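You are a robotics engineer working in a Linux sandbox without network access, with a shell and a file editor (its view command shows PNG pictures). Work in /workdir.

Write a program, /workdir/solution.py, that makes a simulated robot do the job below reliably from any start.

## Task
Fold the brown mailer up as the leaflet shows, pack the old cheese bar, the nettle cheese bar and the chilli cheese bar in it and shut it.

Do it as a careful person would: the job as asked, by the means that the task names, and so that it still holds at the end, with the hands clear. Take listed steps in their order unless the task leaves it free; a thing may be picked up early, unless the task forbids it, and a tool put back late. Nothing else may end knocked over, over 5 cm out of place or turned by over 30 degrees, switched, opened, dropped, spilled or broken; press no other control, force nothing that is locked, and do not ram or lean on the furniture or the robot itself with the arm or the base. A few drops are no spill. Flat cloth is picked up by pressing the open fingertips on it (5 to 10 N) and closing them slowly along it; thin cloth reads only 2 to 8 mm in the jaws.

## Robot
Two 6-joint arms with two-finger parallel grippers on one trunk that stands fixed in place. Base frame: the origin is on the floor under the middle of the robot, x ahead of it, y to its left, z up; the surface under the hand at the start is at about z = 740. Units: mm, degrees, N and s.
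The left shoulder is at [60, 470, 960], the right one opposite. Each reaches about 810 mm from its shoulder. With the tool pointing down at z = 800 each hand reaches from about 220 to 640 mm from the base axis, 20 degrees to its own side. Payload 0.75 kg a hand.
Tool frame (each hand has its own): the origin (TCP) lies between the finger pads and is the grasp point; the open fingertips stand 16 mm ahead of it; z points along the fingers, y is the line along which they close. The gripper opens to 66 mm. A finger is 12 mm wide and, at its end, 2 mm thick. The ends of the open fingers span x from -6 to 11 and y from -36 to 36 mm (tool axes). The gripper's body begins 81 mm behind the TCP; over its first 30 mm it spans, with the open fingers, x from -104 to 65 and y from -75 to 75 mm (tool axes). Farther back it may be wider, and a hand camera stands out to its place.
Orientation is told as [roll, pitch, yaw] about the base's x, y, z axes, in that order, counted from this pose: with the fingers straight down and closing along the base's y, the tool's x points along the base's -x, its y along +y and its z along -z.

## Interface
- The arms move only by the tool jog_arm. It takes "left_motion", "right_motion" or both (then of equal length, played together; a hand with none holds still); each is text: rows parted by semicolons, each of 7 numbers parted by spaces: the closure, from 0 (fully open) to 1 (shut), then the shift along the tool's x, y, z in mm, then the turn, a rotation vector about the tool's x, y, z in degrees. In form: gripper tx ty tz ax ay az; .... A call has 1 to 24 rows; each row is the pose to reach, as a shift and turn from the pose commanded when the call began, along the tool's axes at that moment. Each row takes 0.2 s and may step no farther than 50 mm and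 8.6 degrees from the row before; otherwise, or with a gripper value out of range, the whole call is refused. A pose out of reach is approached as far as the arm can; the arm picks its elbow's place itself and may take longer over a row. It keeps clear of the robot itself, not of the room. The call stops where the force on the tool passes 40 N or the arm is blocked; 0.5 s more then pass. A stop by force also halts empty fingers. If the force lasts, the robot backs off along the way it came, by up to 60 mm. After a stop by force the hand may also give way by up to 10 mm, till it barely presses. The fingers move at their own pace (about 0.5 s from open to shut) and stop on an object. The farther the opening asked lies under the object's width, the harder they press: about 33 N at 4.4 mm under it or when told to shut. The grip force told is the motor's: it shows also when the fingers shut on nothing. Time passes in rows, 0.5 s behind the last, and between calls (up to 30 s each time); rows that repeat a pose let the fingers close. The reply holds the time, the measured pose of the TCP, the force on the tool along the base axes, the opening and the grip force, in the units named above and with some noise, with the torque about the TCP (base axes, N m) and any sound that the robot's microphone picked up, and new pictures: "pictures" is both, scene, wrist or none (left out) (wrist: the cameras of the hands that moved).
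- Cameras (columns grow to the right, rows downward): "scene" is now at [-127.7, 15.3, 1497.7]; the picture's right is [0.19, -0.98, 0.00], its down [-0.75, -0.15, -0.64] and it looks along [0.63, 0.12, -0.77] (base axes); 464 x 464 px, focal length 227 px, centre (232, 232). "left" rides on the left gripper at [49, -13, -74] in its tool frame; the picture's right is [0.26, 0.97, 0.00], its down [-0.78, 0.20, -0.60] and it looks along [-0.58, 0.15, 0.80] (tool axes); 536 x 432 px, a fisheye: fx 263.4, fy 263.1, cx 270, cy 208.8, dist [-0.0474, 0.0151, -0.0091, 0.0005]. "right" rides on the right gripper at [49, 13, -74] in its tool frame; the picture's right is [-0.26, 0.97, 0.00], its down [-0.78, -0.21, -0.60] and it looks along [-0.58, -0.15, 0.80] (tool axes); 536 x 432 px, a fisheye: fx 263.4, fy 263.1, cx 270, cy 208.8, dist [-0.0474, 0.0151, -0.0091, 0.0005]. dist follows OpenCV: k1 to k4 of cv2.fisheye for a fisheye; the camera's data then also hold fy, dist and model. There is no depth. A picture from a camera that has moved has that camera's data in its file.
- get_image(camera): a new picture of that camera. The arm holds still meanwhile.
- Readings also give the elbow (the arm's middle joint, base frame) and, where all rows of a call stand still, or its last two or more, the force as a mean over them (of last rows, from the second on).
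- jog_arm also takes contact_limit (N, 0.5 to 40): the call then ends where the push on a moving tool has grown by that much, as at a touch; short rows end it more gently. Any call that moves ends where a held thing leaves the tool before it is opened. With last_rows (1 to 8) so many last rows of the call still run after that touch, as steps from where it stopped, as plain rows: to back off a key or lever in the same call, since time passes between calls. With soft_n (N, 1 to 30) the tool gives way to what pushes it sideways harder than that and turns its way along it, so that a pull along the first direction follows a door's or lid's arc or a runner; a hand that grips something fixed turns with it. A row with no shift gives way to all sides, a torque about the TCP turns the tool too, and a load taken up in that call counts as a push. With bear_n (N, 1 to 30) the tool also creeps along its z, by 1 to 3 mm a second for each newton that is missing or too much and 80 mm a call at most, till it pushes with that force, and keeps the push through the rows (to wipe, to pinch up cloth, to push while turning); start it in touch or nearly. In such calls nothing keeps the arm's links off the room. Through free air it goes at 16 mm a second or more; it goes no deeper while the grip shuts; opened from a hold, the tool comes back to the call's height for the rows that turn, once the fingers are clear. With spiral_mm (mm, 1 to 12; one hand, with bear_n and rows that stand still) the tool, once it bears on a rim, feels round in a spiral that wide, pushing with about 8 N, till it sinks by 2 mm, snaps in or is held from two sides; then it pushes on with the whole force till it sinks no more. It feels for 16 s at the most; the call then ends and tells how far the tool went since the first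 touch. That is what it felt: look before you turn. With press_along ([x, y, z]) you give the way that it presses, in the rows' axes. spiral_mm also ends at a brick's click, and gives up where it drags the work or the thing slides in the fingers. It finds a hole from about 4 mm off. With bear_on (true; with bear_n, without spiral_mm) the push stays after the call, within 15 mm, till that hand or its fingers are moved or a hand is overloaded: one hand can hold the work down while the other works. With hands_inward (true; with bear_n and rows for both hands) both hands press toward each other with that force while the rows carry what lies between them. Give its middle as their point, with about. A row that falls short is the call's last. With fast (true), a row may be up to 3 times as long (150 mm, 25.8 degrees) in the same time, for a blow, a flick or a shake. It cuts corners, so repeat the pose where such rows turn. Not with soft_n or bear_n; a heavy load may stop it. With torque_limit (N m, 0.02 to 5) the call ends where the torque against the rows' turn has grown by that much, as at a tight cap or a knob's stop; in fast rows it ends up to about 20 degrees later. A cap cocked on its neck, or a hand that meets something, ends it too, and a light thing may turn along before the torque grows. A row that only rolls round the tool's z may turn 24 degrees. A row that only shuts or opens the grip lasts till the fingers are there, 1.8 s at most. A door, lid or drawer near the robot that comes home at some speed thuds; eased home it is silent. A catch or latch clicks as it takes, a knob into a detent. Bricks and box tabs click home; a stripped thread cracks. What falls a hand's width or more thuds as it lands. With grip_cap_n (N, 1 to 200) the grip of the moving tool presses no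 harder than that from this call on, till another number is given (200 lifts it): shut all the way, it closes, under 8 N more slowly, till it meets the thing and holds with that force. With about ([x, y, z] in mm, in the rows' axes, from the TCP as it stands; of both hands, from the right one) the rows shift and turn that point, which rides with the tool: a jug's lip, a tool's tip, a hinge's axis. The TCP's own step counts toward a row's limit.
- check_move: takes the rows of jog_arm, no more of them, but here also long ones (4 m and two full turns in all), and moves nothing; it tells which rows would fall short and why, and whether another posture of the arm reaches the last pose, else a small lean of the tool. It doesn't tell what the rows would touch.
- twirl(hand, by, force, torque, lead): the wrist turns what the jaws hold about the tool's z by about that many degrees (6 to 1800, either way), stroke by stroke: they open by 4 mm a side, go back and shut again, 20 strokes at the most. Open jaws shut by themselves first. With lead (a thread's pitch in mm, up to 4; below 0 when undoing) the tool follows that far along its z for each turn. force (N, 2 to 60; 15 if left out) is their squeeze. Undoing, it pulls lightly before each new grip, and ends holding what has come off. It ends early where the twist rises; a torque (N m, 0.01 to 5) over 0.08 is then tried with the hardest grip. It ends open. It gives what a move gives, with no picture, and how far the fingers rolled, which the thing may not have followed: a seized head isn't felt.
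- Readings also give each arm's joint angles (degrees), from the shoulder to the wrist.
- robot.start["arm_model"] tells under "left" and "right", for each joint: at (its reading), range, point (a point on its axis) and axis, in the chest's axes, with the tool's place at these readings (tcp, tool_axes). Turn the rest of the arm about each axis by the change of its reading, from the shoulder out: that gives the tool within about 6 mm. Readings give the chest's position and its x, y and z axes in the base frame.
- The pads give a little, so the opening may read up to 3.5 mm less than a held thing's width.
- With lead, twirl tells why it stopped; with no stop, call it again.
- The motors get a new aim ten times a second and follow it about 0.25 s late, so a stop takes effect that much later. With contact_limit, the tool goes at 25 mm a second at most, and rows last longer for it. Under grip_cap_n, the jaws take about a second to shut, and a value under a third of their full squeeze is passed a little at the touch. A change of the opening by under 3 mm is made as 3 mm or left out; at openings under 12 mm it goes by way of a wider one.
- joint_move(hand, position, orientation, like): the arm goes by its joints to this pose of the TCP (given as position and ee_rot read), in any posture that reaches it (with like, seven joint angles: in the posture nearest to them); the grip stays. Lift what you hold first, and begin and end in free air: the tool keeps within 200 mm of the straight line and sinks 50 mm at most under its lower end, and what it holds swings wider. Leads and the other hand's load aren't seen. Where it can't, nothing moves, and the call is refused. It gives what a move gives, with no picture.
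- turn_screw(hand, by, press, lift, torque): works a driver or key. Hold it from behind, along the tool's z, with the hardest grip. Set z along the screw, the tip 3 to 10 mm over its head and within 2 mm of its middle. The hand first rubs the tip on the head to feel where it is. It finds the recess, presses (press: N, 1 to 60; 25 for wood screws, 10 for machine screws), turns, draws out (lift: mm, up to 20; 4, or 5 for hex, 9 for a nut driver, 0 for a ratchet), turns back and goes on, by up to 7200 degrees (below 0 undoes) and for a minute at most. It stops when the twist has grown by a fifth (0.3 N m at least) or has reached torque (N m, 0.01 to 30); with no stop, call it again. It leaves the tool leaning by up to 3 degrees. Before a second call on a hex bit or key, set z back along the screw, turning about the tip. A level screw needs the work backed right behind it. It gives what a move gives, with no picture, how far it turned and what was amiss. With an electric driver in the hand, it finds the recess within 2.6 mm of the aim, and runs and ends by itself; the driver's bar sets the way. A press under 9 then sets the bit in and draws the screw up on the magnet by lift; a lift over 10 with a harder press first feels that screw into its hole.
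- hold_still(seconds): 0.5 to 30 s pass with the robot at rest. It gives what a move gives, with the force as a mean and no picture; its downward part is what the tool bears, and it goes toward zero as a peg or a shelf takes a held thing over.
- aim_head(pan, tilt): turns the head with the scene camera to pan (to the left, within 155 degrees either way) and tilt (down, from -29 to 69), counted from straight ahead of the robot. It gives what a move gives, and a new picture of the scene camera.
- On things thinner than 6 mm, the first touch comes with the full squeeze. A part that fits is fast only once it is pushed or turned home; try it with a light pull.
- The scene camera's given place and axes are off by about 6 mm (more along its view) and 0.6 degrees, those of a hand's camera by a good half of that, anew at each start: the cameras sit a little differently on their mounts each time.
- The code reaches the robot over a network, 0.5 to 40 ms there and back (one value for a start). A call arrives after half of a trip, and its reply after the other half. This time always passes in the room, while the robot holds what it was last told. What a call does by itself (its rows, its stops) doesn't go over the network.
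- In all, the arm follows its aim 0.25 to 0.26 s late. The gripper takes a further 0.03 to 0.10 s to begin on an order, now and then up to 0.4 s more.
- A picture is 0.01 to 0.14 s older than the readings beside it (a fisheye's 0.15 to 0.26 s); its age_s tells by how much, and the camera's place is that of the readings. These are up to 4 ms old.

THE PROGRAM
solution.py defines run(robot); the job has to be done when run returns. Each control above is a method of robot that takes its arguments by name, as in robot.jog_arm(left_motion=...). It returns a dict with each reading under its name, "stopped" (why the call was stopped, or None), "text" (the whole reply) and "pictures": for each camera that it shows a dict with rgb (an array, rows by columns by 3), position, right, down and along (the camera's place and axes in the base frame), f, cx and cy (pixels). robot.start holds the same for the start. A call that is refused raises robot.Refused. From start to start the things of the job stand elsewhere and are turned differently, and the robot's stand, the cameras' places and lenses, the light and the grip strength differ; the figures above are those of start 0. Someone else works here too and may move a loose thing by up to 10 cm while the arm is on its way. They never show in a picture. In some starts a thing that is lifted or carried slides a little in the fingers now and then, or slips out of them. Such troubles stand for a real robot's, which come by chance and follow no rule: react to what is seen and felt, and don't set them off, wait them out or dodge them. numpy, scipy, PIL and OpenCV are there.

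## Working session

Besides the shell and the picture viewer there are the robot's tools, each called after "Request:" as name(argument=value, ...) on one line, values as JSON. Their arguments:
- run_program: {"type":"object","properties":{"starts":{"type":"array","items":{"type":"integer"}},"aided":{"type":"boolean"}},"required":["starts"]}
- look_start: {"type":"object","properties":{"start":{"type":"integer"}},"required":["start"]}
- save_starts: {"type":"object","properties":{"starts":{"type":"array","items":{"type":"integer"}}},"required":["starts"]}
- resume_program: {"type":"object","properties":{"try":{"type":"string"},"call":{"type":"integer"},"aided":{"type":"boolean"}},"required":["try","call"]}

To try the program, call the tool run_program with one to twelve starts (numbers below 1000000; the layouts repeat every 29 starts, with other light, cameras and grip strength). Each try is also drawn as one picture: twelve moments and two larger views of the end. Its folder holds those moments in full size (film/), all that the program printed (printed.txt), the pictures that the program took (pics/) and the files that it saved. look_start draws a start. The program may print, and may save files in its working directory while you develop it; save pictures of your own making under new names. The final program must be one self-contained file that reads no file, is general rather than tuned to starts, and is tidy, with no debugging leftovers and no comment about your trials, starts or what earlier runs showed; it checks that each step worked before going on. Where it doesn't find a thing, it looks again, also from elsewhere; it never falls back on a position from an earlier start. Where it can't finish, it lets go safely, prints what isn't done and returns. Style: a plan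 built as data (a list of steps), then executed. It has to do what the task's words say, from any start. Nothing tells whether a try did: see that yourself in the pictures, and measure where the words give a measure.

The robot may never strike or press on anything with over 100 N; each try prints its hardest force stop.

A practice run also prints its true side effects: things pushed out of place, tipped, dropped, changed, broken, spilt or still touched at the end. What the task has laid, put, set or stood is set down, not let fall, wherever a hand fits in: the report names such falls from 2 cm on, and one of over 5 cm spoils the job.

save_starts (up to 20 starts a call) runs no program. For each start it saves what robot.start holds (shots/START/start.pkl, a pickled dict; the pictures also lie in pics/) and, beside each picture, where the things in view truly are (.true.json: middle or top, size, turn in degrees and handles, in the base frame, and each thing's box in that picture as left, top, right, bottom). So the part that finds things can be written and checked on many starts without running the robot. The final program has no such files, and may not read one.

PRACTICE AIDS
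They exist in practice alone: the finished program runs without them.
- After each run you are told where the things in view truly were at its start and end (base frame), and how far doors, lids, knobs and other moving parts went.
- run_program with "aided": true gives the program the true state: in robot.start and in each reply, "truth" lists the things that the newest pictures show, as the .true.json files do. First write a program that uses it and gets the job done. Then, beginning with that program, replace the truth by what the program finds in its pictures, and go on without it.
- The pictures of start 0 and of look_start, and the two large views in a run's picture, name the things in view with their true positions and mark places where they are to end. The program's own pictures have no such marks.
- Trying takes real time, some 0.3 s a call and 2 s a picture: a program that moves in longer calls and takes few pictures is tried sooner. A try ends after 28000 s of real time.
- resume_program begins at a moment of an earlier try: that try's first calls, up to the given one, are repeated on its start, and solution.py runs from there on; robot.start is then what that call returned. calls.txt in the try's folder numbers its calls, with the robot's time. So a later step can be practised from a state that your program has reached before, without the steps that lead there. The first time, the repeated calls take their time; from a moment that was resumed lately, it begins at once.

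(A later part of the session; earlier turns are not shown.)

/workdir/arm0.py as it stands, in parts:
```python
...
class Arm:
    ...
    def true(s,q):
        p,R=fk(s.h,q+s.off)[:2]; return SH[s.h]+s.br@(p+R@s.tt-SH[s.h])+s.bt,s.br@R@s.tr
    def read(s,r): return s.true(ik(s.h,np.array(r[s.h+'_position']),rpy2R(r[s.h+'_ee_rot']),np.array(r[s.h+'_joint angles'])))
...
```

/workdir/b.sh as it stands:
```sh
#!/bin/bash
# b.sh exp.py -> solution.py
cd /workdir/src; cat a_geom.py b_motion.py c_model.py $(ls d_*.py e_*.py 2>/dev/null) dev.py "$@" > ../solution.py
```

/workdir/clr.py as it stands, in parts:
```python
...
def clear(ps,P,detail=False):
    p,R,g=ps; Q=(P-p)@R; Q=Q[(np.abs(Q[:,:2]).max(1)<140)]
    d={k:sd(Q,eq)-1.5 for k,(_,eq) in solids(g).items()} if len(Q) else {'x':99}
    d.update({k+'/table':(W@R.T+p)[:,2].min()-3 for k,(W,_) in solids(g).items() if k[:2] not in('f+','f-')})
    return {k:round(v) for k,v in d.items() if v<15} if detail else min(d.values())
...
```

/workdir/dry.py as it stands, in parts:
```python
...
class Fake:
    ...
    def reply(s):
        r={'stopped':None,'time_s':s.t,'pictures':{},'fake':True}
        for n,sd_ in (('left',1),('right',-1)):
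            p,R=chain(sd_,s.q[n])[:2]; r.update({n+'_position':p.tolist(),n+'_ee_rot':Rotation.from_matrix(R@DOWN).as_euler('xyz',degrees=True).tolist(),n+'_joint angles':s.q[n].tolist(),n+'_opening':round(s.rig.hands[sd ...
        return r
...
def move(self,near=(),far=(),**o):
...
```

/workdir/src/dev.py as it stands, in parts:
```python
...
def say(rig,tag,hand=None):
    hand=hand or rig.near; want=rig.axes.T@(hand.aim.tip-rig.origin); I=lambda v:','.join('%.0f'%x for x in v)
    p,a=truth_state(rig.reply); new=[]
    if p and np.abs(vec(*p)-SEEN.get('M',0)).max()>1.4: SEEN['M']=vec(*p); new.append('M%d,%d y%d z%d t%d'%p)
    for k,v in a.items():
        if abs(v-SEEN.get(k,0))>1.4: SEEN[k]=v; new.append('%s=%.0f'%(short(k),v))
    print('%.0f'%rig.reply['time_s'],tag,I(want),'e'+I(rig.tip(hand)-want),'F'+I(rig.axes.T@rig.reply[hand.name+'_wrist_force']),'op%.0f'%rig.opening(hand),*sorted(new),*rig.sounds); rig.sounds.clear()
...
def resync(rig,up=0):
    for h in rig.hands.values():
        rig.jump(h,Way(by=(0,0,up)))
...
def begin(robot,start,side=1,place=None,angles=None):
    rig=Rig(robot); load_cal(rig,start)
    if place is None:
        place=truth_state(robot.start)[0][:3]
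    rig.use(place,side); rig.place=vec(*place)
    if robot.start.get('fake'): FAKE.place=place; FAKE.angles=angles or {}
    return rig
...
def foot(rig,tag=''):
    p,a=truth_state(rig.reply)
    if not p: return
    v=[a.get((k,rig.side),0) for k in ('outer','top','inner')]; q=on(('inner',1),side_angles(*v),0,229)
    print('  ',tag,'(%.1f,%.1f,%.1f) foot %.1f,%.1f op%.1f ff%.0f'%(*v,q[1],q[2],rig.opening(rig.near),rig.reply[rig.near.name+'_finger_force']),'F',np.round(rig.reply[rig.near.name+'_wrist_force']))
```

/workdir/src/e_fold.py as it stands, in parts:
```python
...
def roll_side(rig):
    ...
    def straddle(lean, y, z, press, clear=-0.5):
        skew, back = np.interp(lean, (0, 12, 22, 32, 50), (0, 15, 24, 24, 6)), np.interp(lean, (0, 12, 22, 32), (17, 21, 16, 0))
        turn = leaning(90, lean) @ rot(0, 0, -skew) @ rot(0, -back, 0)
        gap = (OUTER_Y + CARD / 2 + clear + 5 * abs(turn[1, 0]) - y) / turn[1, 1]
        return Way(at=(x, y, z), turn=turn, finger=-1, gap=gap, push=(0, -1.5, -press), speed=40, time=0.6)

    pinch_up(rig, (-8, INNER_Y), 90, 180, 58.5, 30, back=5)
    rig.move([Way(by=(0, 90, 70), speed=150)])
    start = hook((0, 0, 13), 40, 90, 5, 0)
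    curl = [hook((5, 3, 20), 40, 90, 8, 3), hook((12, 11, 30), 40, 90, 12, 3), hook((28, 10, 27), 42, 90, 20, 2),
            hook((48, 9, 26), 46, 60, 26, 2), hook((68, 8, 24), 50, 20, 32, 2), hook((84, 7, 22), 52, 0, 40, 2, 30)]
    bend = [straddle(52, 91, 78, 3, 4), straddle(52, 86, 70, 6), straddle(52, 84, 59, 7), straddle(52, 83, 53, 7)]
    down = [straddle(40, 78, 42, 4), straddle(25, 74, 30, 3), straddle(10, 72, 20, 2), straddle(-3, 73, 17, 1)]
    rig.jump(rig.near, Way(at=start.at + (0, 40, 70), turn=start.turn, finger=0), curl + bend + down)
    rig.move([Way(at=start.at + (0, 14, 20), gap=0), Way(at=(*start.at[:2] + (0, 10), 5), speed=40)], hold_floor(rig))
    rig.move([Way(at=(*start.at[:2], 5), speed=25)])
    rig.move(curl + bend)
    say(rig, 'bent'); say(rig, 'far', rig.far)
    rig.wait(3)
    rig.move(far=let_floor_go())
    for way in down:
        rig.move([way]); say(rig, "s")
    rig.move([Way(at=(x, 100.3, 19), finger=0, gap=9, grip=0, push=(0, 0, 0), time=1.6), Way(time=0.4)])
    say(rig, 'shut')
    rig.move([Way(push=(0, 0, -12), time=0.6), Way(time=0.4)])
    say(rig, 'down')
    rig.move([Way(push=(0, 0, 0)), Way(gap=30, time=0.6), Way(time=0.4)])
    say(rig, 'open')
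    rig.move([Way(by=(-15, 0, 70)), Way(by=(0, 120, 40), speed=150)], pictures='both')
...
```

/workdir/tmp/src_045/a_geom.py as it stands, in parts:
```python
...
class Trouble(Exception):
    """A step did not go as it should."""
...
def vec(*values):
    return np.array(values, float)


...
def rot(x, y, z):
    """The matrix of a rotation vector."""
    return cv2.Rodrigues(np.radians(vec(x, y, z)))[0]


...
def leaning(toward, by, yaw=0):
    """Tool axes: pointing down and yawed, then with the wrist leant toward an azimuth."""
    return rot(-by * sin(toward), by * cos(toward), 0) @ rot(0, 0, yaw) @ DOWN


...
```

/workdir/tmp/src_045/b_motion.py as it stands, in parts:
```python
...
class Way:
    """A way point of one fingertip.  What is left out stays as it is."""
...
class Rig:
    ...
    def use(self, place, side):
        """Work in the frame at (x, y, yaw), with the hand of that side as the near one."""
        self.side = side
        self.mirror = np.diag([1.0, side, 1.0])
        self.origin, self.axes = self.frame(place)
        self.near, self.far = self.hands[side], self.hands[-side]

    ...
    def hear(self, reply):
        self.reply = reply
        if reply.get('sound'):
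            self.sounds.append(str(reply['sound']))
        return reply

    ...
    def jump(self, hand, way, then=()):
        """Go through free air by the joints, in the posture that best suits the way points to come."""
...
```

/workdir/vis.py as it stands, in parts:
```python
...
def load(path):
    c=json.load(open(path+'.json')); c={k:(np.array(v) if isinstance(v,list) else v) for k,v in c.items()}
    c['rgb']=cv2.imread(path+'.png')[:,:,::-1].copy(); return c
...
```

Request:
resume_program(try="runs/047_start19", call=134, aided=true)

```text
start 19: the program ran to its end; ended at 394 s after 12 calls; force stops 0; side effects: none; picture: runs/048_start19/film.png
truly, at the start (base frame, mm): brown mailer middle [370.0, 39.0, 741.0], turned -95.0 degrees; old cheese bar middle [411.0, 369.0, 749.0], turned -141.0 degrees; brown mailer inside top [374.0, 39.0, 743.0], turned -95.0 degrees; nettle cheese bar middle [654.0, 180.0, 749.0], turned -92.0 degrees; chilli cheese bar middle [436.0, -393.0, 749.0], turned 121.0 degrees; brown mailer left inner wall middle [387.0, 236.0, 741.0], turned to 0.0 degrees (shut 90.0, open 0.0); brown mailer left wall top middle [384.0, 204.0, 741.0], turned to 0.0 degrees (shut 90.0, open 0.0); brown mailer left outer wall middle [382.0, 172.0, 741.0], turned to -0.0 degrees (shut 90.0, open 0.0); brown mailer left back ear middle [468.0, 157.0, 741.0], turned to 0.0 degrees (shut 90.0, open 0.0); brown mailer left front ear middle [294.0, 172.0, 741.0], turned to -0.0 degrees (shut 90.0, open 0.0); brown mailer right wall top middle [356.0, -126.0, 741.0], turned to 0.0 degrees (shut 90.0, open 0.0); brown mailer right inner wall middle [353.0, -158.0, 741.0], turned to 0.0 degrees (shut 90.0, open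 0.0); brown mailer right outer wall middle [359.0, -93.0, 741.0], turned to -0.0 degrees (shut 90.0, open 0.0); brown mailer right front ear middle [272.0, -79.0, 741.0], turned to -0.0 degrees (shut 90.0, open 0.0); brown mailer left lid wing middle [556.0, 137.0, 741.0], turned to 0.0 degrees (shut 90.0, open 0.0); brown mailer right back ear middle [446.0, -94.0, 741.0], turned to 0.0 degrees (shut 90.0, open 0.0)
truly, at the end (base frame, mm): brown mailer middle [376.0, 11.0, 741.0], turned -92.0 degrees; old cheese bar middle [411.0, 369.0, 749.0], turned -141.0 degrees; brown mailer inside top [380.0, 11.0, 743.0], turned -92.0 degrees; nettle cheese bar middle [654.0, 180.0, 749.0], turned -92.0 degrees; chilli cheese bar middle [436.0, -393.0, 749.0], turned 121.0 degrees; brown mailer left wall top middle [379.0, 111.0, 801.0], turned to 76.6 degrees (shut 90.0, open 0.0); brown mailer front wall middle [315.0, 13.0, 771.0], turned to 85.8 degrees (shut 90.0, open 0.0); brown mailer left front ear middle [344.0, 112.0, 772.0], turned to 89.5 degrees (shut 90.0, open 0.0); brown mailer left inner wall middle [379.0, 107.0, 773.0], turned to 102.5 degrees (shut 90.0, open 0.0); brown mailer left outer wall middle [379.0, 114.0, 771.0], turned to 89.6 degrees (shut 90.0, open 0.0); brown mailer left back ear middle [414.0, 109.0, 772.0], turned to 89.5 degrees (shut 90.0, open 0.0); brown mailer lid middle [443.0, 8.0, 858.0], turned to 0.4 degrees (shut 90.0, open 0.0); brown mailer back wall middle [437.0, 8.0, 771.0], turned to 85.8 degrees (shut 90.0, open 0.0); brown mailer left lid wing middle [447.0, 122.0, 859.0], turned to 0.1 degrees (shut 90.0, open 0.0); brown mailer right wall top middle [372.0, -90.0, 802.0], turned to 69.8 degrees (shut 90.0,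 open 0.0); brown mailer tuck flap middle [449.0, 8.0, 941.0], turned to -0.0 degrees (shut 90.0, open 0.0)
truly, parts that move: brown mailer left inner wall turns from 90 (shut) to 0 (open) degrees: 0 at the start, 0 to 109.4 on the way, 102.5 at the end; brown mailer left wall top turns from 90 (shut) to 0 (open) degrees: 0 at the start, -0.2 to 97 on the way, 76.6 at the end; brown mailer left outer wall turns from 90 (shut) to 0 (open) degrees: -0 at the start, -0.1 to 90.4 on the way, 89.6 at the end; brown mailer left back ear turns from 90 (shut) to 0 (open) degrees: 0 at the start, 0 to 90 on the way, 89.5 at the end; brown mailer left front ear turns from 90 (shut) to 0 (open) degrees: -0 at the start, -0 to 90 on the way, 89.5 at the end; brown mailer right wall top turns from 90 (shut) to 0 (open) degrees: 0 at the start, 0 to 69.8 on the way, 69.8 at the end; brown mailer right inner wall turns from 90 (shut) to 0 (open) degrees: 0 at the start, 0 to 109.1 on the way, 106.8 at the end; brown mailer right outer wall turns from 90 (shut) to 0 (open) degrees: -0 at the start, -0 to 89.8 on the way, 89.7 at the end
   in (89.8,69.6,108.9) foot 95.4,3.0 op30.5 ff0 F [-5.  5.  2.]
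   cap3 (89.9,71.0,109.1) foot 97.0,2.8 op9.2 ff5 F [-1.  1.  2.]
   wait (89.9,71.7,108.4) foot 97.0,2.7 op9.2 ff4 F [-1.  1.  3.]
   down (89.8,75.7,104.5) foot 96.9,2.3 op9.3 ff5 F [-4.  4.  5.]
   cap8 (90.0,76.3,104.0) foot 97.0,2.2 op9.1 ff8 F [1. 0. 2.]
   cap30 (90.3,75.7,104.6) foot 97.0,2.2 op8.5 ff27 F [-0.  1.  0.]
   cap5 (90.3,75.9,104.4) foot 97.0,2.2 op9.0 ff8 F [-1.  1.  2.]
   cap1 (89.7,76.8,103.4) foot 96.9,2.2 op9.5 ff3 F [-1.  1.  1.]
   open (89.6,76.6,102.5) foot 95.7,2.2 op29.5 ff0 F [-0. -1.  0.]
394 look -25,40,75 e-0,1,1 F-7,9,0 op64 Lbe=90 Lfe=90 Li=102 Lo=90 Lt=77 M376,11 y-2 z741 t0 Rt=70 b=86 f=86
time_s: 393.9
left_position: [352.3, 58.0, 834.2]
left_ee_rot: [1.0, -11.1, 82.5]
left_wrist_force: [-6.8, 9.7, 0.4]
left_mean force: [-6.32, 10.12, 0.29]
left_torque: [-0.09, -0.18, -0.08]
left_opening: 63.6
left_finger_force: 0.0
left_joint angles: [57.2, 44.8, 0.0, 64.8, -6.5, 79.6, 141.3]
left_elbow: [197.9, 256.7, 1131.0]
right_position: [316.6, -257.5, 878.9]
right_ee_rot: [-17.6, 0.3, 151.3]
right_wrist_force: [0.9, 1.1, -0.8]
right_mean force: [1.12, 0.89, -1.05]
right_torque: [0.03, 0.02, 0.02]
right_opening: 0.0
right_finger_force: 21.6
right_joint angles: [35.2, -2.3, 0.0, 132.3, 12
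```

```bash
cd /workdir && tail -2 runs/048_start19/calls.txt; cat > src/x1.py <<'E'
def seat(rig):
    spot, turn = vec(-24, 97, 63), leaning(90, 4, 90)
    rig.jump(rig.near, Way(at=spot + (0, 50, 60), turn=turn, finger=0))
    rig.move([Way(at=spot + (0, 0, 14), gap=0, time=0.8), Way(at=spot, speed=25), Way(push=(0, 0, -5), time=0.4), Way(time=0.4)],grip_cap_n=200)
    foot(rig, 'p5')
    for f in (12,20,28):
        rig.move([Way(push=(0, 0, -f), time=0.4), Way(time=0.6)]); foot(rig, 'p%d'%f)
    rig.move([Way(push=(0, 0, 0), time=0.5), Way(by=(0, 0, 20)), Way(by=(0, 120, 40), speed=150)]); foot(rig, 'off')
def run(robot):
    A={'back':88,'front':88,**{(k,s):v for s in (1,-1) for k,v in (('back ear',90),('front ear',90),('outer',90),('top',70),('inner',110))}}
    rig=begin(robot,19,side=1,place=(376,11,-2),angles=A)
    if not robot.start.get('fake'): resync(rig,10)
    seat(rig)
    rig.use((376,11,-2),-1)
    turn=leaning(90,-3)@rot(0,-17,0)
    rig.jump(rig.near,Way(at=(-45,130,120),turn=turn,finger=0))
    rig.move([Way(at=(-45,100,110),turn=turn,finger=0,gap=30,speed=150),Way(at=(-38,100,75)),Way(at=(-25,100.3,16))]); foot(rig,'in')
    rig.move([Way(gap=9,grip=0,time=1),Way(time=1.0)],grip_cap_n=6); foot(rig,'cap6')
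    rig.move([Way(push=(0,0,-8),time=.6),Way(time=.4)]); foot(rig,'down8')
    rig.move([Way(push=(0,0,0),by=(0,0,-8),time=1)]); foot(rig,'slide')
    rig.move([Way(gap=30,time=1)],grip_cap_n=200); foot(rig,'open')
    rig.move([Way(by=(-15,0,80)),Way(by=(0,40,30))])
    seat(rig)
E
./b.sh x1.py && python3 dry.py | cut -c1-200
```

```text
145 388.6 s jog_arm
146 393.9 s jog_arm
```

Request:
resume_program(try="runs/048_start19", call=146, aided=true)

```text
start 19: the program ran to its end; ended at 435 s after 21 calls; force stops 0; side effects: none; picture: runs/049_start19/film.png
truly, at the start (base frame, mm): brown mailer middle [370.0, 39.0, 741.0], turned -95.0 degrees; old cheese bar middle [411.0, 369.0, 749.0], turned -141.0 degrees; brown mailer inside top [374.0, 39.0, 743.0], turned -95.0 degrees; nettle cheese bar middle [654.0, 180.0, 749.0], turned -92.0 degrees; chilli cheese bar middle [436.0, -393.0, 749.0], turned 121.0 degrees; brown mailer left inner wall middle [387.0, 236.0, 741.0], turned to 0.0 degrees (shut 90.0, open 0.0); brown mailer left wall top middle [384.0, 204.0, 741.0], turned to 0.0 degrees (shut 90.0, open 0.0); brown mailer left outer wall middle [382.0, 172.0, 741.0], turned to -0.0 degrees (shut 90.0, open 0.0); brown mailer left back ear middle [468.0, 157.0, 741.0], turned to 0.0 degrees (shut 90.0, open 0.0); brown mailer left front ear middle [294.0, 172.0, 741.0], turned to -0.0 degrees (shut 90.0, open 0.0); brown mailer right wall top middle [356.0, -126.0, 741.0], turned to 0.0 degrees (shut 90.0, open 0.0); brown mailer right inner wall middle [353.0, -158.0, 741.0], turned to 0.0 degrees (shut 90.0, open 0.0); brown mailer right outer wall middle [359.0, -93.0, 741.0], turned to -0.0 degrees (shut 90.0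, open 0.0); brown mailer right front ear middle [272.0, -79.0, 741.0], turned to -0.0 degrees (shut 90.0, open 0.0); brown mailer left lid wing middle [556.0, 137.0, 741.0], turned to 0.0 degrees (shut 90.0, open 0.0); brown mailer right back ear middle [446.0, -94.0, 741.0], turned to 0.0 degrees (shut 90.0, open 0.0)
truly, at the end (base frame, mm): brown mailer middle [376.0, 16.0, 741.0], turned -92.0 degrees; old cheese bar middle [411.0, 369.0, 749.0], turned -141.0 degrees; brown mailer inside top [380.0, 16.0, 743.0], turned -92.0 degrees; nettle cheese bar middle [654.0, 180.0, 749.0], turned -92.0 degrees; chilli cheese bar middle [436.0, -393.0, 749.0], turned 121.0 degrees; brown mailer left lid wing middle [443.0, 128.0, 859.0], turned to 0.1 degrees (shut 90.0, open 0.0); brown mailer right lid wing middle [436.0, -99.0, 859.0], turned to 1.4 degrees (shut 90.0, open 0.0); brown mailer left wall top middle [379.0, 116.0, 801.0], turned to 87.9 degrees (shut 90.0, open 0.0); brown mailer right wall top middle [373.0, -84.0, 802.0], turned to 69.7 degrees (shut 90.0, open 0.0); brown mailer left outer wall middle [379.0, 120.0, 771.0], turned to 89.5 degrees (shut 90.0, open 0.0); brown mailer right outer wall middle [373.0, -87.0, 771.0], turned to 89.8 degrees (shut 90.0, open 0.0); brown mailer left front ear middle [345.0, 117.0, 771.0], turned to 89.5 degrees (shut 90.0, open 0.0); brown mailer right front ear middle [339.0, -83.0, 771.0], turned to 89.5 degrees (shut 90.0, open 0.0); brown mailer right inner wall middle [373.0, -80.0, 774.0], turned to 108.6 degrees (shut 90.0, open 0.0); brown mailer left inner wall middle [379.0, 112.0, 772.0], turned to 91.4 degrees (shut 90.0, open 0.0); brown mailer right back ear middle [407.0, -85.0, 771.0],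 turned to 89.5 degrees (shut 90.0, open 0.0)
truly, parts that move: brown mailer left inner wall turns from 90 (shut) to 0 (open) degrees: 0 at the start, 0 to 109.1 on the way, 91.4 at the end; brown mailer left wall top turns from 90 (shut) to 0 (open) degrees: 0 at the start, 0 to 87.9 on the way, 87.9 at the end; brown mailer left outer wall turns from 90 (shut) to 0 (open) degrees: -0 at the start, -0 to 90.3 on the way, 89.5 at the end; brown mailer left back ear turns from 90 (shut) to 0 (open) degrees: 0 at the start, 0 to 89.9 on the way, 89.5 at the end; brown mailer left front ear turns from 90 (shut) to 0 (open) degrees: -0 at the start, -0 to 89.9 on the way, 89.5 at the end; brown mailer right wall top turns from 90 (shut) to 0 (open) degrees: 0 at the start, 0 to 70.2 on the way, 69.7 at the end; brown mailer right inner wall turns from 90 (shut) to 0 (open) degrees: 0 at the start, 0 to 109 on the way, 108.6 at the end; brown mailer right outer wall turns from 90 (shut) to 0 (open) degrees: -0 at the start, -0 to 89.8 on the way, 89.8 at the end
   HEARD heard: click, click ['heard']
   p5 (89.6,80.9,98.3) foot 95.8,1.7 op0.0 ff21 F [ 2. -1.  9.]
   p12 (89.6,81.5,97.8) foot 95.8,1.7 op0.0 ff21 F [ 2. -2. 14.]
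   p20 (89.6,87.1,93.4) foot 97.0,1.0 op0.0 ff21 F [ 5. -5. 24.]
   p28 (89.5,87.9,91.4) foot 95.8,0.9 op0.0 ff21 F [ 3. -3. 32.]
   off (89.5,87.9,91.4) foot 95.8,0.9 op0.0 ff21 F [ 7. -5. -2.]
   in (89.6,69.8,106.5) foot 93.1,3.1 op30.2 ff0 F [-4. -6.  4.]
   cap6 (89.8,69.6,108.1) foot 94.5,3.0 op11.2 ff4 F [-0. -0.  4.]
   down8 (89.8,69.6,108.1) foot 94.5,3.0 op11.2 ff4 F [-0. -1.  7.]
   slide (89.8,69.6,108.2) foot 94.6,3.0 op11.3 ff4 F [-3. -5.  5.]
   open (89.8,69.6,109.0) foot 95.5,3.0 op30.2 ff0 F [ 1.  2. -0.]
   p5 (89.8,69.7,108.8) foot 95.4,3.0 op0.0 ff21 F [-2. -2. 12.]
   p12 (89.8,69.9,108.6) foot 95.4,3.0 op0.0 ff21 F [-2. -2. 18.]
   p20 (89.8,70.0,108.4) foot 95.2,3.0 op0.0 ff21 F [ 0. -0. 26.]
   p28 (89.8,70.2,108.2) foot 95.2,3.0 op0.0 ff21 F [-1. -3. 32.]
   off (89.8,69.7,108.6) foot 95.2,3.0 op0.0 ff22 F [ 6.  4. -2.]
```

```bash
cd /workdir; python3 - <<'E'
s=open('src/e_fold.py').read()
a=s.index("    for way in down:"); 
s=s[:a]+'''    rig.move(down)
    seat_tabs(rig)


def seat_tabs(rig):
    """With the fingers astride a rolled wall: squeeze its tabs over their slots, let them in and press them home."""
    astride, ridge = leaning(90, -3) @ rot(0, -17, 0), vec(-24, 97, 63)
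    for _ in range(3):
        rig.sounds.clear()
        rig.move([Way(at=(-25, 100.3, 21), turn=astride, finger=0, gap=9, grip=0, push=(0, 0, 0), time=1.4), Way()], grip_cap_n=200)
        foot(rig, 'shut')
        rig.move([Way(time=0.6), Way(at=(-23, 100.3, 12), push=(0, 0, -3), time=1.2), Way(time=0.6)], grip_cap_n=3)
        foot(rig, 'light')
        rig.move([Way(gap=30, push=(0, 0, 0), time=0.6), Way(time=0.4), Way(by=(-17, 0, 75))], grip_cap_n=200)
        foot(rig, 'open')
        rig.jump(rig.near, Way(at=ridge + (0, 10, 30), turn=leaning(90, 4, 90)))
        rig.move([Way(at=ridge + (0, 0, 12), gap=0, time=0.8), Way(at=ridge, speed=25), Way(push=(0, 0, -25), time=1.0), Way(time=0.6),
                  Way(push=(0, 0, 0), time=0.5), Way(by=(0, 0, 25))])
        foot(rig, 'pressed')
        if any('click' in sound for sound in rig.sounds):
            return rig.move([Way(by=(0, 120, 40), speed=150)])
        rig.jump(rig.near, Way(at=(-42, 100, 90), turn=astride))
        rig.move([Way(gap=30, time=0.6), Way(at=(-25, 100.3, 21))])
    raise Trouble('the tabs did not click into their slots')
'''
s=s.replace("straddle(-3, 73, 17, 1)","straddle(-3, 73, 19, 1)")
open('src/e_fold.py','w').write(s)
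s=open('src/b_motion.py').read()
s=s.replace("""reply.get('sound'):
            self.sounds.append(str(reply['sound']))""","""reply.get('heard'):
            self.sounds.append(str(reply['heard']))""")
open('src/b_motion.py','w').write(s)
E
cat > src/x1.py <<'E'
def run(robot):
    A={'back':88,'front':88,**{(k,s):v for s in (1,-1) for k,v in (('back ear',90),('front ear',90),('outer',90),('top',70),('inner',110))}}
    rig=begin(robot,19,side=-1,place=(376,16,-2),angles=A)
    if not robot.start.get('fake'): resync(rig)
    turn=leaning(90,-3)@rot(0,-17,0)
    rig.jump(rig.near,Way(at=(-42,100,100),turn=turn,finger=0))
    rig.move([Way(gap=30, time=0.6), Way(at=(-25, 100.3, 21))])
    seat_tabs(rig)
    say(rig,'end')
E
./b.sh x1.py && python3 dry.py | cut -c1-200; tail -1 runs/049_start19/calls.txt
```

```text
   TROUBLE    t=58 #147 r.d405/l:10 r.d405/Rw:10 r.rail/Rw:12 r.rail/l:12 r.rail/t:12 | r reach472 q4[-24,2] q5[44,55] q6[76,145]
the tabs did not click into their slots
167 435.4 s jog_arm
```

Request:
resume_program(try="runs/049_start19", call=167, aided=true)

```text
start 19: the program ran to its end; ended at 457 s after 10 calls; force stops 0; side effects: none; picture: runs/050_start19/film.png
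truly, at the start (base frame, mm): brown mailer middle [370.0, 39.0, 741.0], turned -95.0 degrees; old cheese bar middle [411.0, 369.0, 749.0], turned -141.0 degrees; brown mailer inside top [374.0, 39.0, 743.0], turned -95.0 degrees; nettle cheese bar middle [654.0, 180.0, 749.0], turned -92.0 degrees; chilli cheese bar middle [436.0, -393.0, 749.0], turned 121.0 degrees; brown mailer left inner wall middle [387.0, 236.0, 741.0], turned to 0.0 degrees (shut 90.0, open 0.0); brown mailer left wall top middle [384.0, 204.0, 741.0], turned to 0.0 degrees (shut 90.0, open 0.0); brown mailer left outer wall middle [382.0, 172.0, 741.0], turned to -0.0 degrees (shut 90.0, open 0.0); brown mailer left back ear middle [468.0, 157.0, 741.0], turned to 0.0 degrees (shut 90.0, open 0.0); brown mailer left front ear middle [294.0, 172.0, 741.0], turned to -0.0 degrees (shut 90.0, open 0.0); brown mailer right wall top middle [356.0, -126.0, 741.0], turned to 0.0 degrees (shut 90.0, open 0.0); brown mailer right inner wall middle [353.0, -158.0, 741.0], turned to 0.0 degrees (shut 90.0, open 0.0); brown mailer right outer wall middle [359.0, -93.0, 741.0], turned to -0.0 degrees (shut 90.0, open 0.0); brown mailer right front ear middle [272.0, -79.0, 741.0], turned to -0.0 degrees (shut 90.0, open 0.0); brown mailer left lid wing middle [556.0, 137.0, 741.0], turned to 0.0 degrees (shut 90.0, open 0.0); brown mailer right back ear middle [446.0, -94.0, 741.0], turned to 0.0 degrees (shut 90.0, open 0.0)
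truly, at the end (base frame, mm): brown mailer middle [377.0, 20.0, 741.0], turned -92.0 degrees; old cheese bar middle [411.0, 369.0, 749.0], turned -141.0 degrees; brown mailer inside top [381.0, 20.0, 743.0], turned -92.0 degrees; nettle cheese bar middle [654.0, 180.0, 749.0], turned -92.0 degrees; chilli cheese bar middle [436.0, -393.0, 749.0], turned 121.0 degrees; brown mailer left lid wing middle [441.0, 132.0, 859.0], turned to 0.1 degrees (shut 90.0, open 0.0); brown mailer right lid wing middle [434.0, -96.0, 859.0], turned to 1.4 degrees (shut 90.0, open 0.0); brown mailer left wall top middle [381.0, 120.0, 801.0], turned to 87.9 degrees (shut 90.0, open 0.0); brown mailer right wall top middle [374.0, -80.0, 801.0], turned to 87.0 degrees (shut 90.0, open 0.0); brown mailer left outer wall middle [381.0, 123.0, 771.0], turned to 89.5 degrees (shut 90.0, open 0.0); brown mailer left front ear middle [348.0, 121.0, 770.0], turned to 89.5 degrees (shut 90.0, open 0.0); brown mailer left inner wall middle [381.0, 116.0, 772.0], turned to 91.4 degrees (shut 90.0, open 0.0); brown mailer right outer wall middle [374.0, -84.0, 771.0], turned to 89.5 degrees (shut 90.0, open 0.0); brown mailer right inner wall middle [374.0, -76.0, 772.0], turned to 92.3 degrees (shut 90.0, open 0.0); brown mailer right back ear middle [407.0, -81.0, 770.0], turned to 89.5 degrees (shut 90.0, open 0.0); brown mailer lid middle [438.0, 18.0, 858.0], turned to 0.3 degrees (shut 90.0, open 0.0)
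truly, parts that move: brown mailer left inner wall turns from 90 (shut) to 0 (open) degrees: 0 at the start, 0 to 102.5 on the way, 91.4 at the end; brown mailer left wall top turns from 90 (shut) to 0 (open) degrees: 0 at the start, 0 to 87.9 on the way, 87.9 at the end; brown mailer left outer wall turns from 90 (shut) to 0 (open) degrees: -0 at the start, -0 to 89.6 on the way, 89.5 at the end; brown mailer left back ear turns from 90 (shut) to 0 (open) degrees: 0 at the start, 0 to 89.5 on the way, 89.5 at the end; brown mailer left front ear turns from 90 (shut) to 0 (open) degrees: -0 at the start, -0 to 89.5 on the way, 89.5 at the end; brown mailer right wall top turns from 90 (shut) to 0 (open) degrees: 0 at the start, 0 to 87 on the way, 87 at the end; brown mailer right inner wall turns from 90 (shut) to 0 (open) degrees: 0 at the start, 0 to 109 on the way, 92.3 at the end; brown mailer right outer wall turns from 90 (shut) to 0 (open) degrees: -0 at the start, -0 to 90.4 on the way, 89.5 at the end
   shut (90.3,71.8,108.4) foot 97.0,2.7 op8.7 ff17 F [-2. -2.  2.]
   HEARD heard: click, click ['left_mean force', 'right_mean force', 'heard']
   light (90.4,79.5,100.9) foot 97.0,1.8 op8.7 ff17 F [-7. -9. 17.]
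   open (89.6,79.6,99.6) foot 95.8,1.9 op29.7 ff0 F [ 1.  1. -5.]
   pressed (89.5,87.0,92.3) foot 95.8,1.0 op0.0 ff21 F [ 0.  0. -5.]
457 end -24,217,128 e0,-1,0 F7,-6,-2 op0 Lbe=90 Lfe=90 Li=91 Lo=90 Lt=88 M377,20 y-2 z741 t0 Rbe=90 Ri=92 Ro=90 Rt=87 click, click
```

```bash
cd /workdir; cp -r src tmp/src_050; cat > tmp/lay.py <<'E'
import json,glob,numpy as np
for s in range(29):
    T={}
    for f in glob.glob('shots/%d/pics/*.true.json'%s)+glob.glob('shots/%d/*.true.json'%s):
        d=json.load(open(f)); d=d.get('things',d) if isinstance(d,dict) else d
        for t in d: T[t['name']]=t
    if s==0: print([k for k in T if not k.startswith('brown mailer ')], T['old cheese bar'])
    m=T['brown mailer']; o='%2d M(%d,%d,%d)'%(s,*m['centre'][:2],m['yaw']+90)
    for n in ('old','nettle','chilli'):
        t=T.get(n+' cheese bar')
        if not t: o+='  %s ?'%n; continue
        c=np.array(t['centre'][:2]); sh=np.array([60,470*np.sign(c[1])]); d=sh-c
        o+='  %s(%d,%d,%d) d%d a%d'%(n[0],*c,(t['yaw']+90)%180-90,np.hypot(*d),abs((np.degrees(np.arctan2(d[1],d[0]))-t['yaw']+90)%180-90))
    print(o)
E
python3 tmp/lay.py
```

```text
['brown mailer', 'old cheese bar', 'nettle cheese bar', 'chilli cheese bar'] {'name': 'old cheese bar', 'centre': [312.0, 483.0, 749.0], 'size': [90.0, 46.0, 18.0], 'yaw': 85.0, 'tilt': 0, 'foot_top_z': [740.0, 758.0], 'box': [379, 95, 438, 147]}
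 0 M(294,18,12)  o(312,483,85) d252 a82  n(341,338,-34) d310 a8  c(487,-175,-15) d518 a49
 1 M(366,64,-11)  o(452,477,-53) d392 a54  n(376,352,-40) d337 a19  c(532,-184,-60) d551 a88
 2 M(306,81,-7)  o(346,413,-37) d291 a25  n(569,349,44) d523 a57  c(462,-246,-76) d460 a74
 3 M(324,-38,-2)  o(474,174,-63) d508 a27  n(381,240,75) d394 a69  c(524,-335,-6) d483 a22
 4 M(369,-18,-27)  o(357,320,35) d332 a61  n(590,206,16) d592 a42  c(488,-354,-33) d443 a48
 5 M(252,9,6)  o(403,258,-80) d403 a48  n(379,394,-50) d327 a36  c(295,-309,46) d284 a11
 6 M(378,-1,32)  o(444,382,54) d393 a66  n(663,161,-60) d677 a32  c(584,-268,-58) d561 a79
 7 M(374,99,-26)  o(374,410,-26) d319 a15  n(506,431,-4) d447 a0  c(487,-292,-3) d462 a25
 8 M(311,98,6)  o(471,290,21) d448 a44  n(474,440,74) d415 a78  c(297,-243,12) d328 a31
 9 M(274,-137,23)  o(424,118,-15) d506 a29  n(600,226,7) d592 a31  c(443,-387,-34) d391 a46
10 M(357,-19,-26)  o(373,386,15) d324 a30  n(326,252,20) d343 a59  c(382,-373,-30) d336 a46
11 M(342,-30,16)  o(581,212,-23) d581 a3  n(538,345,-44) d494 a29  c(528,-352,43) d482 a28
12 M(259,-102,-6)  o(441,177,48) d480 a85  n(337,247,65) d355 a76  c(308,-491,66) d248 a70
13 M(322,71,-9)  o(532,283,62) d507 a83  n(473,463,-41) d413 a40  c(505,-195,-75) d523 a73
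14 M(367,-11,29)  o(332,313,67) d314 a83  n(554,374,-57) d503 a46  c(502,-305,-75) d471 a84
15 M(295,-10,-26)  o(346,326,46) d320 a72  n(491,204,-67) d506 a35  c(444,-336,55) d406 a35
16 M(322,-2,30)  o(296,419,-27) d241 a14  n(514,237,11) d510 a38  c(487,-246,4) d482 a23
17 M(355,78,-27)  o(330,357,68) d292 a89  n(595,220,50) d590 a75  c(431,-345,-38) d391 a56
18 M(339,-81,-22)  o(521,151,89) d560 a56  n(410,226,49) d426 a83  c(314,-443,0) d255 a6
19 M(370,39,-5)  o(411,369,39) d365 a55  n(654,180,88) d661 a65  c(436,-393,-59) d383 a70
20 M(349,52,-40)  o(326,443,44) d267 a49  n(490,349,-86) d446 a70  c(375,-298,-77) d358 a74
21 M(287,14,1)  o(375,402,-19) d322 a6  n(563,276,-26) d539 a4  c(437,-252,-47) d435 a77
22 M(353,81,-10)  o(450,474,86) d390 a85  n(560,316,-3) d523 a14  c(532,-158,78) d565 a44
23 M(331,-40,-20)  o(501,209,53) d512 a83  n(565,427,-19) d506 a14  c(316,-383,-21) d270 a39
24 M(348,-67,6)  o(296,201,-1) d357 a47  n(315,361,38) d277 a61  c(440,-398,-36) d386 a46
25 M(321,-53,-16)  o(398,216,-68) d422 a31  n(301,350,75) d269 a78  c(443,-408,10) d387 a0
26 M(289,158,-8)  o(540,314,34) d504 a52  n(526,469,80) d466 a80  c(480,-303,-83) d451 a75
27 M(282,-78,-20)  o(533,317,9) d497 a26  n(339,312,-24) d320 a5  c(351,-342,39) d317 a15
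28 M(326,60,-14)  o(480,418,6) d423 a13  n(326,435,44) d268 a51  c(524,-285,35) d499 a13
```

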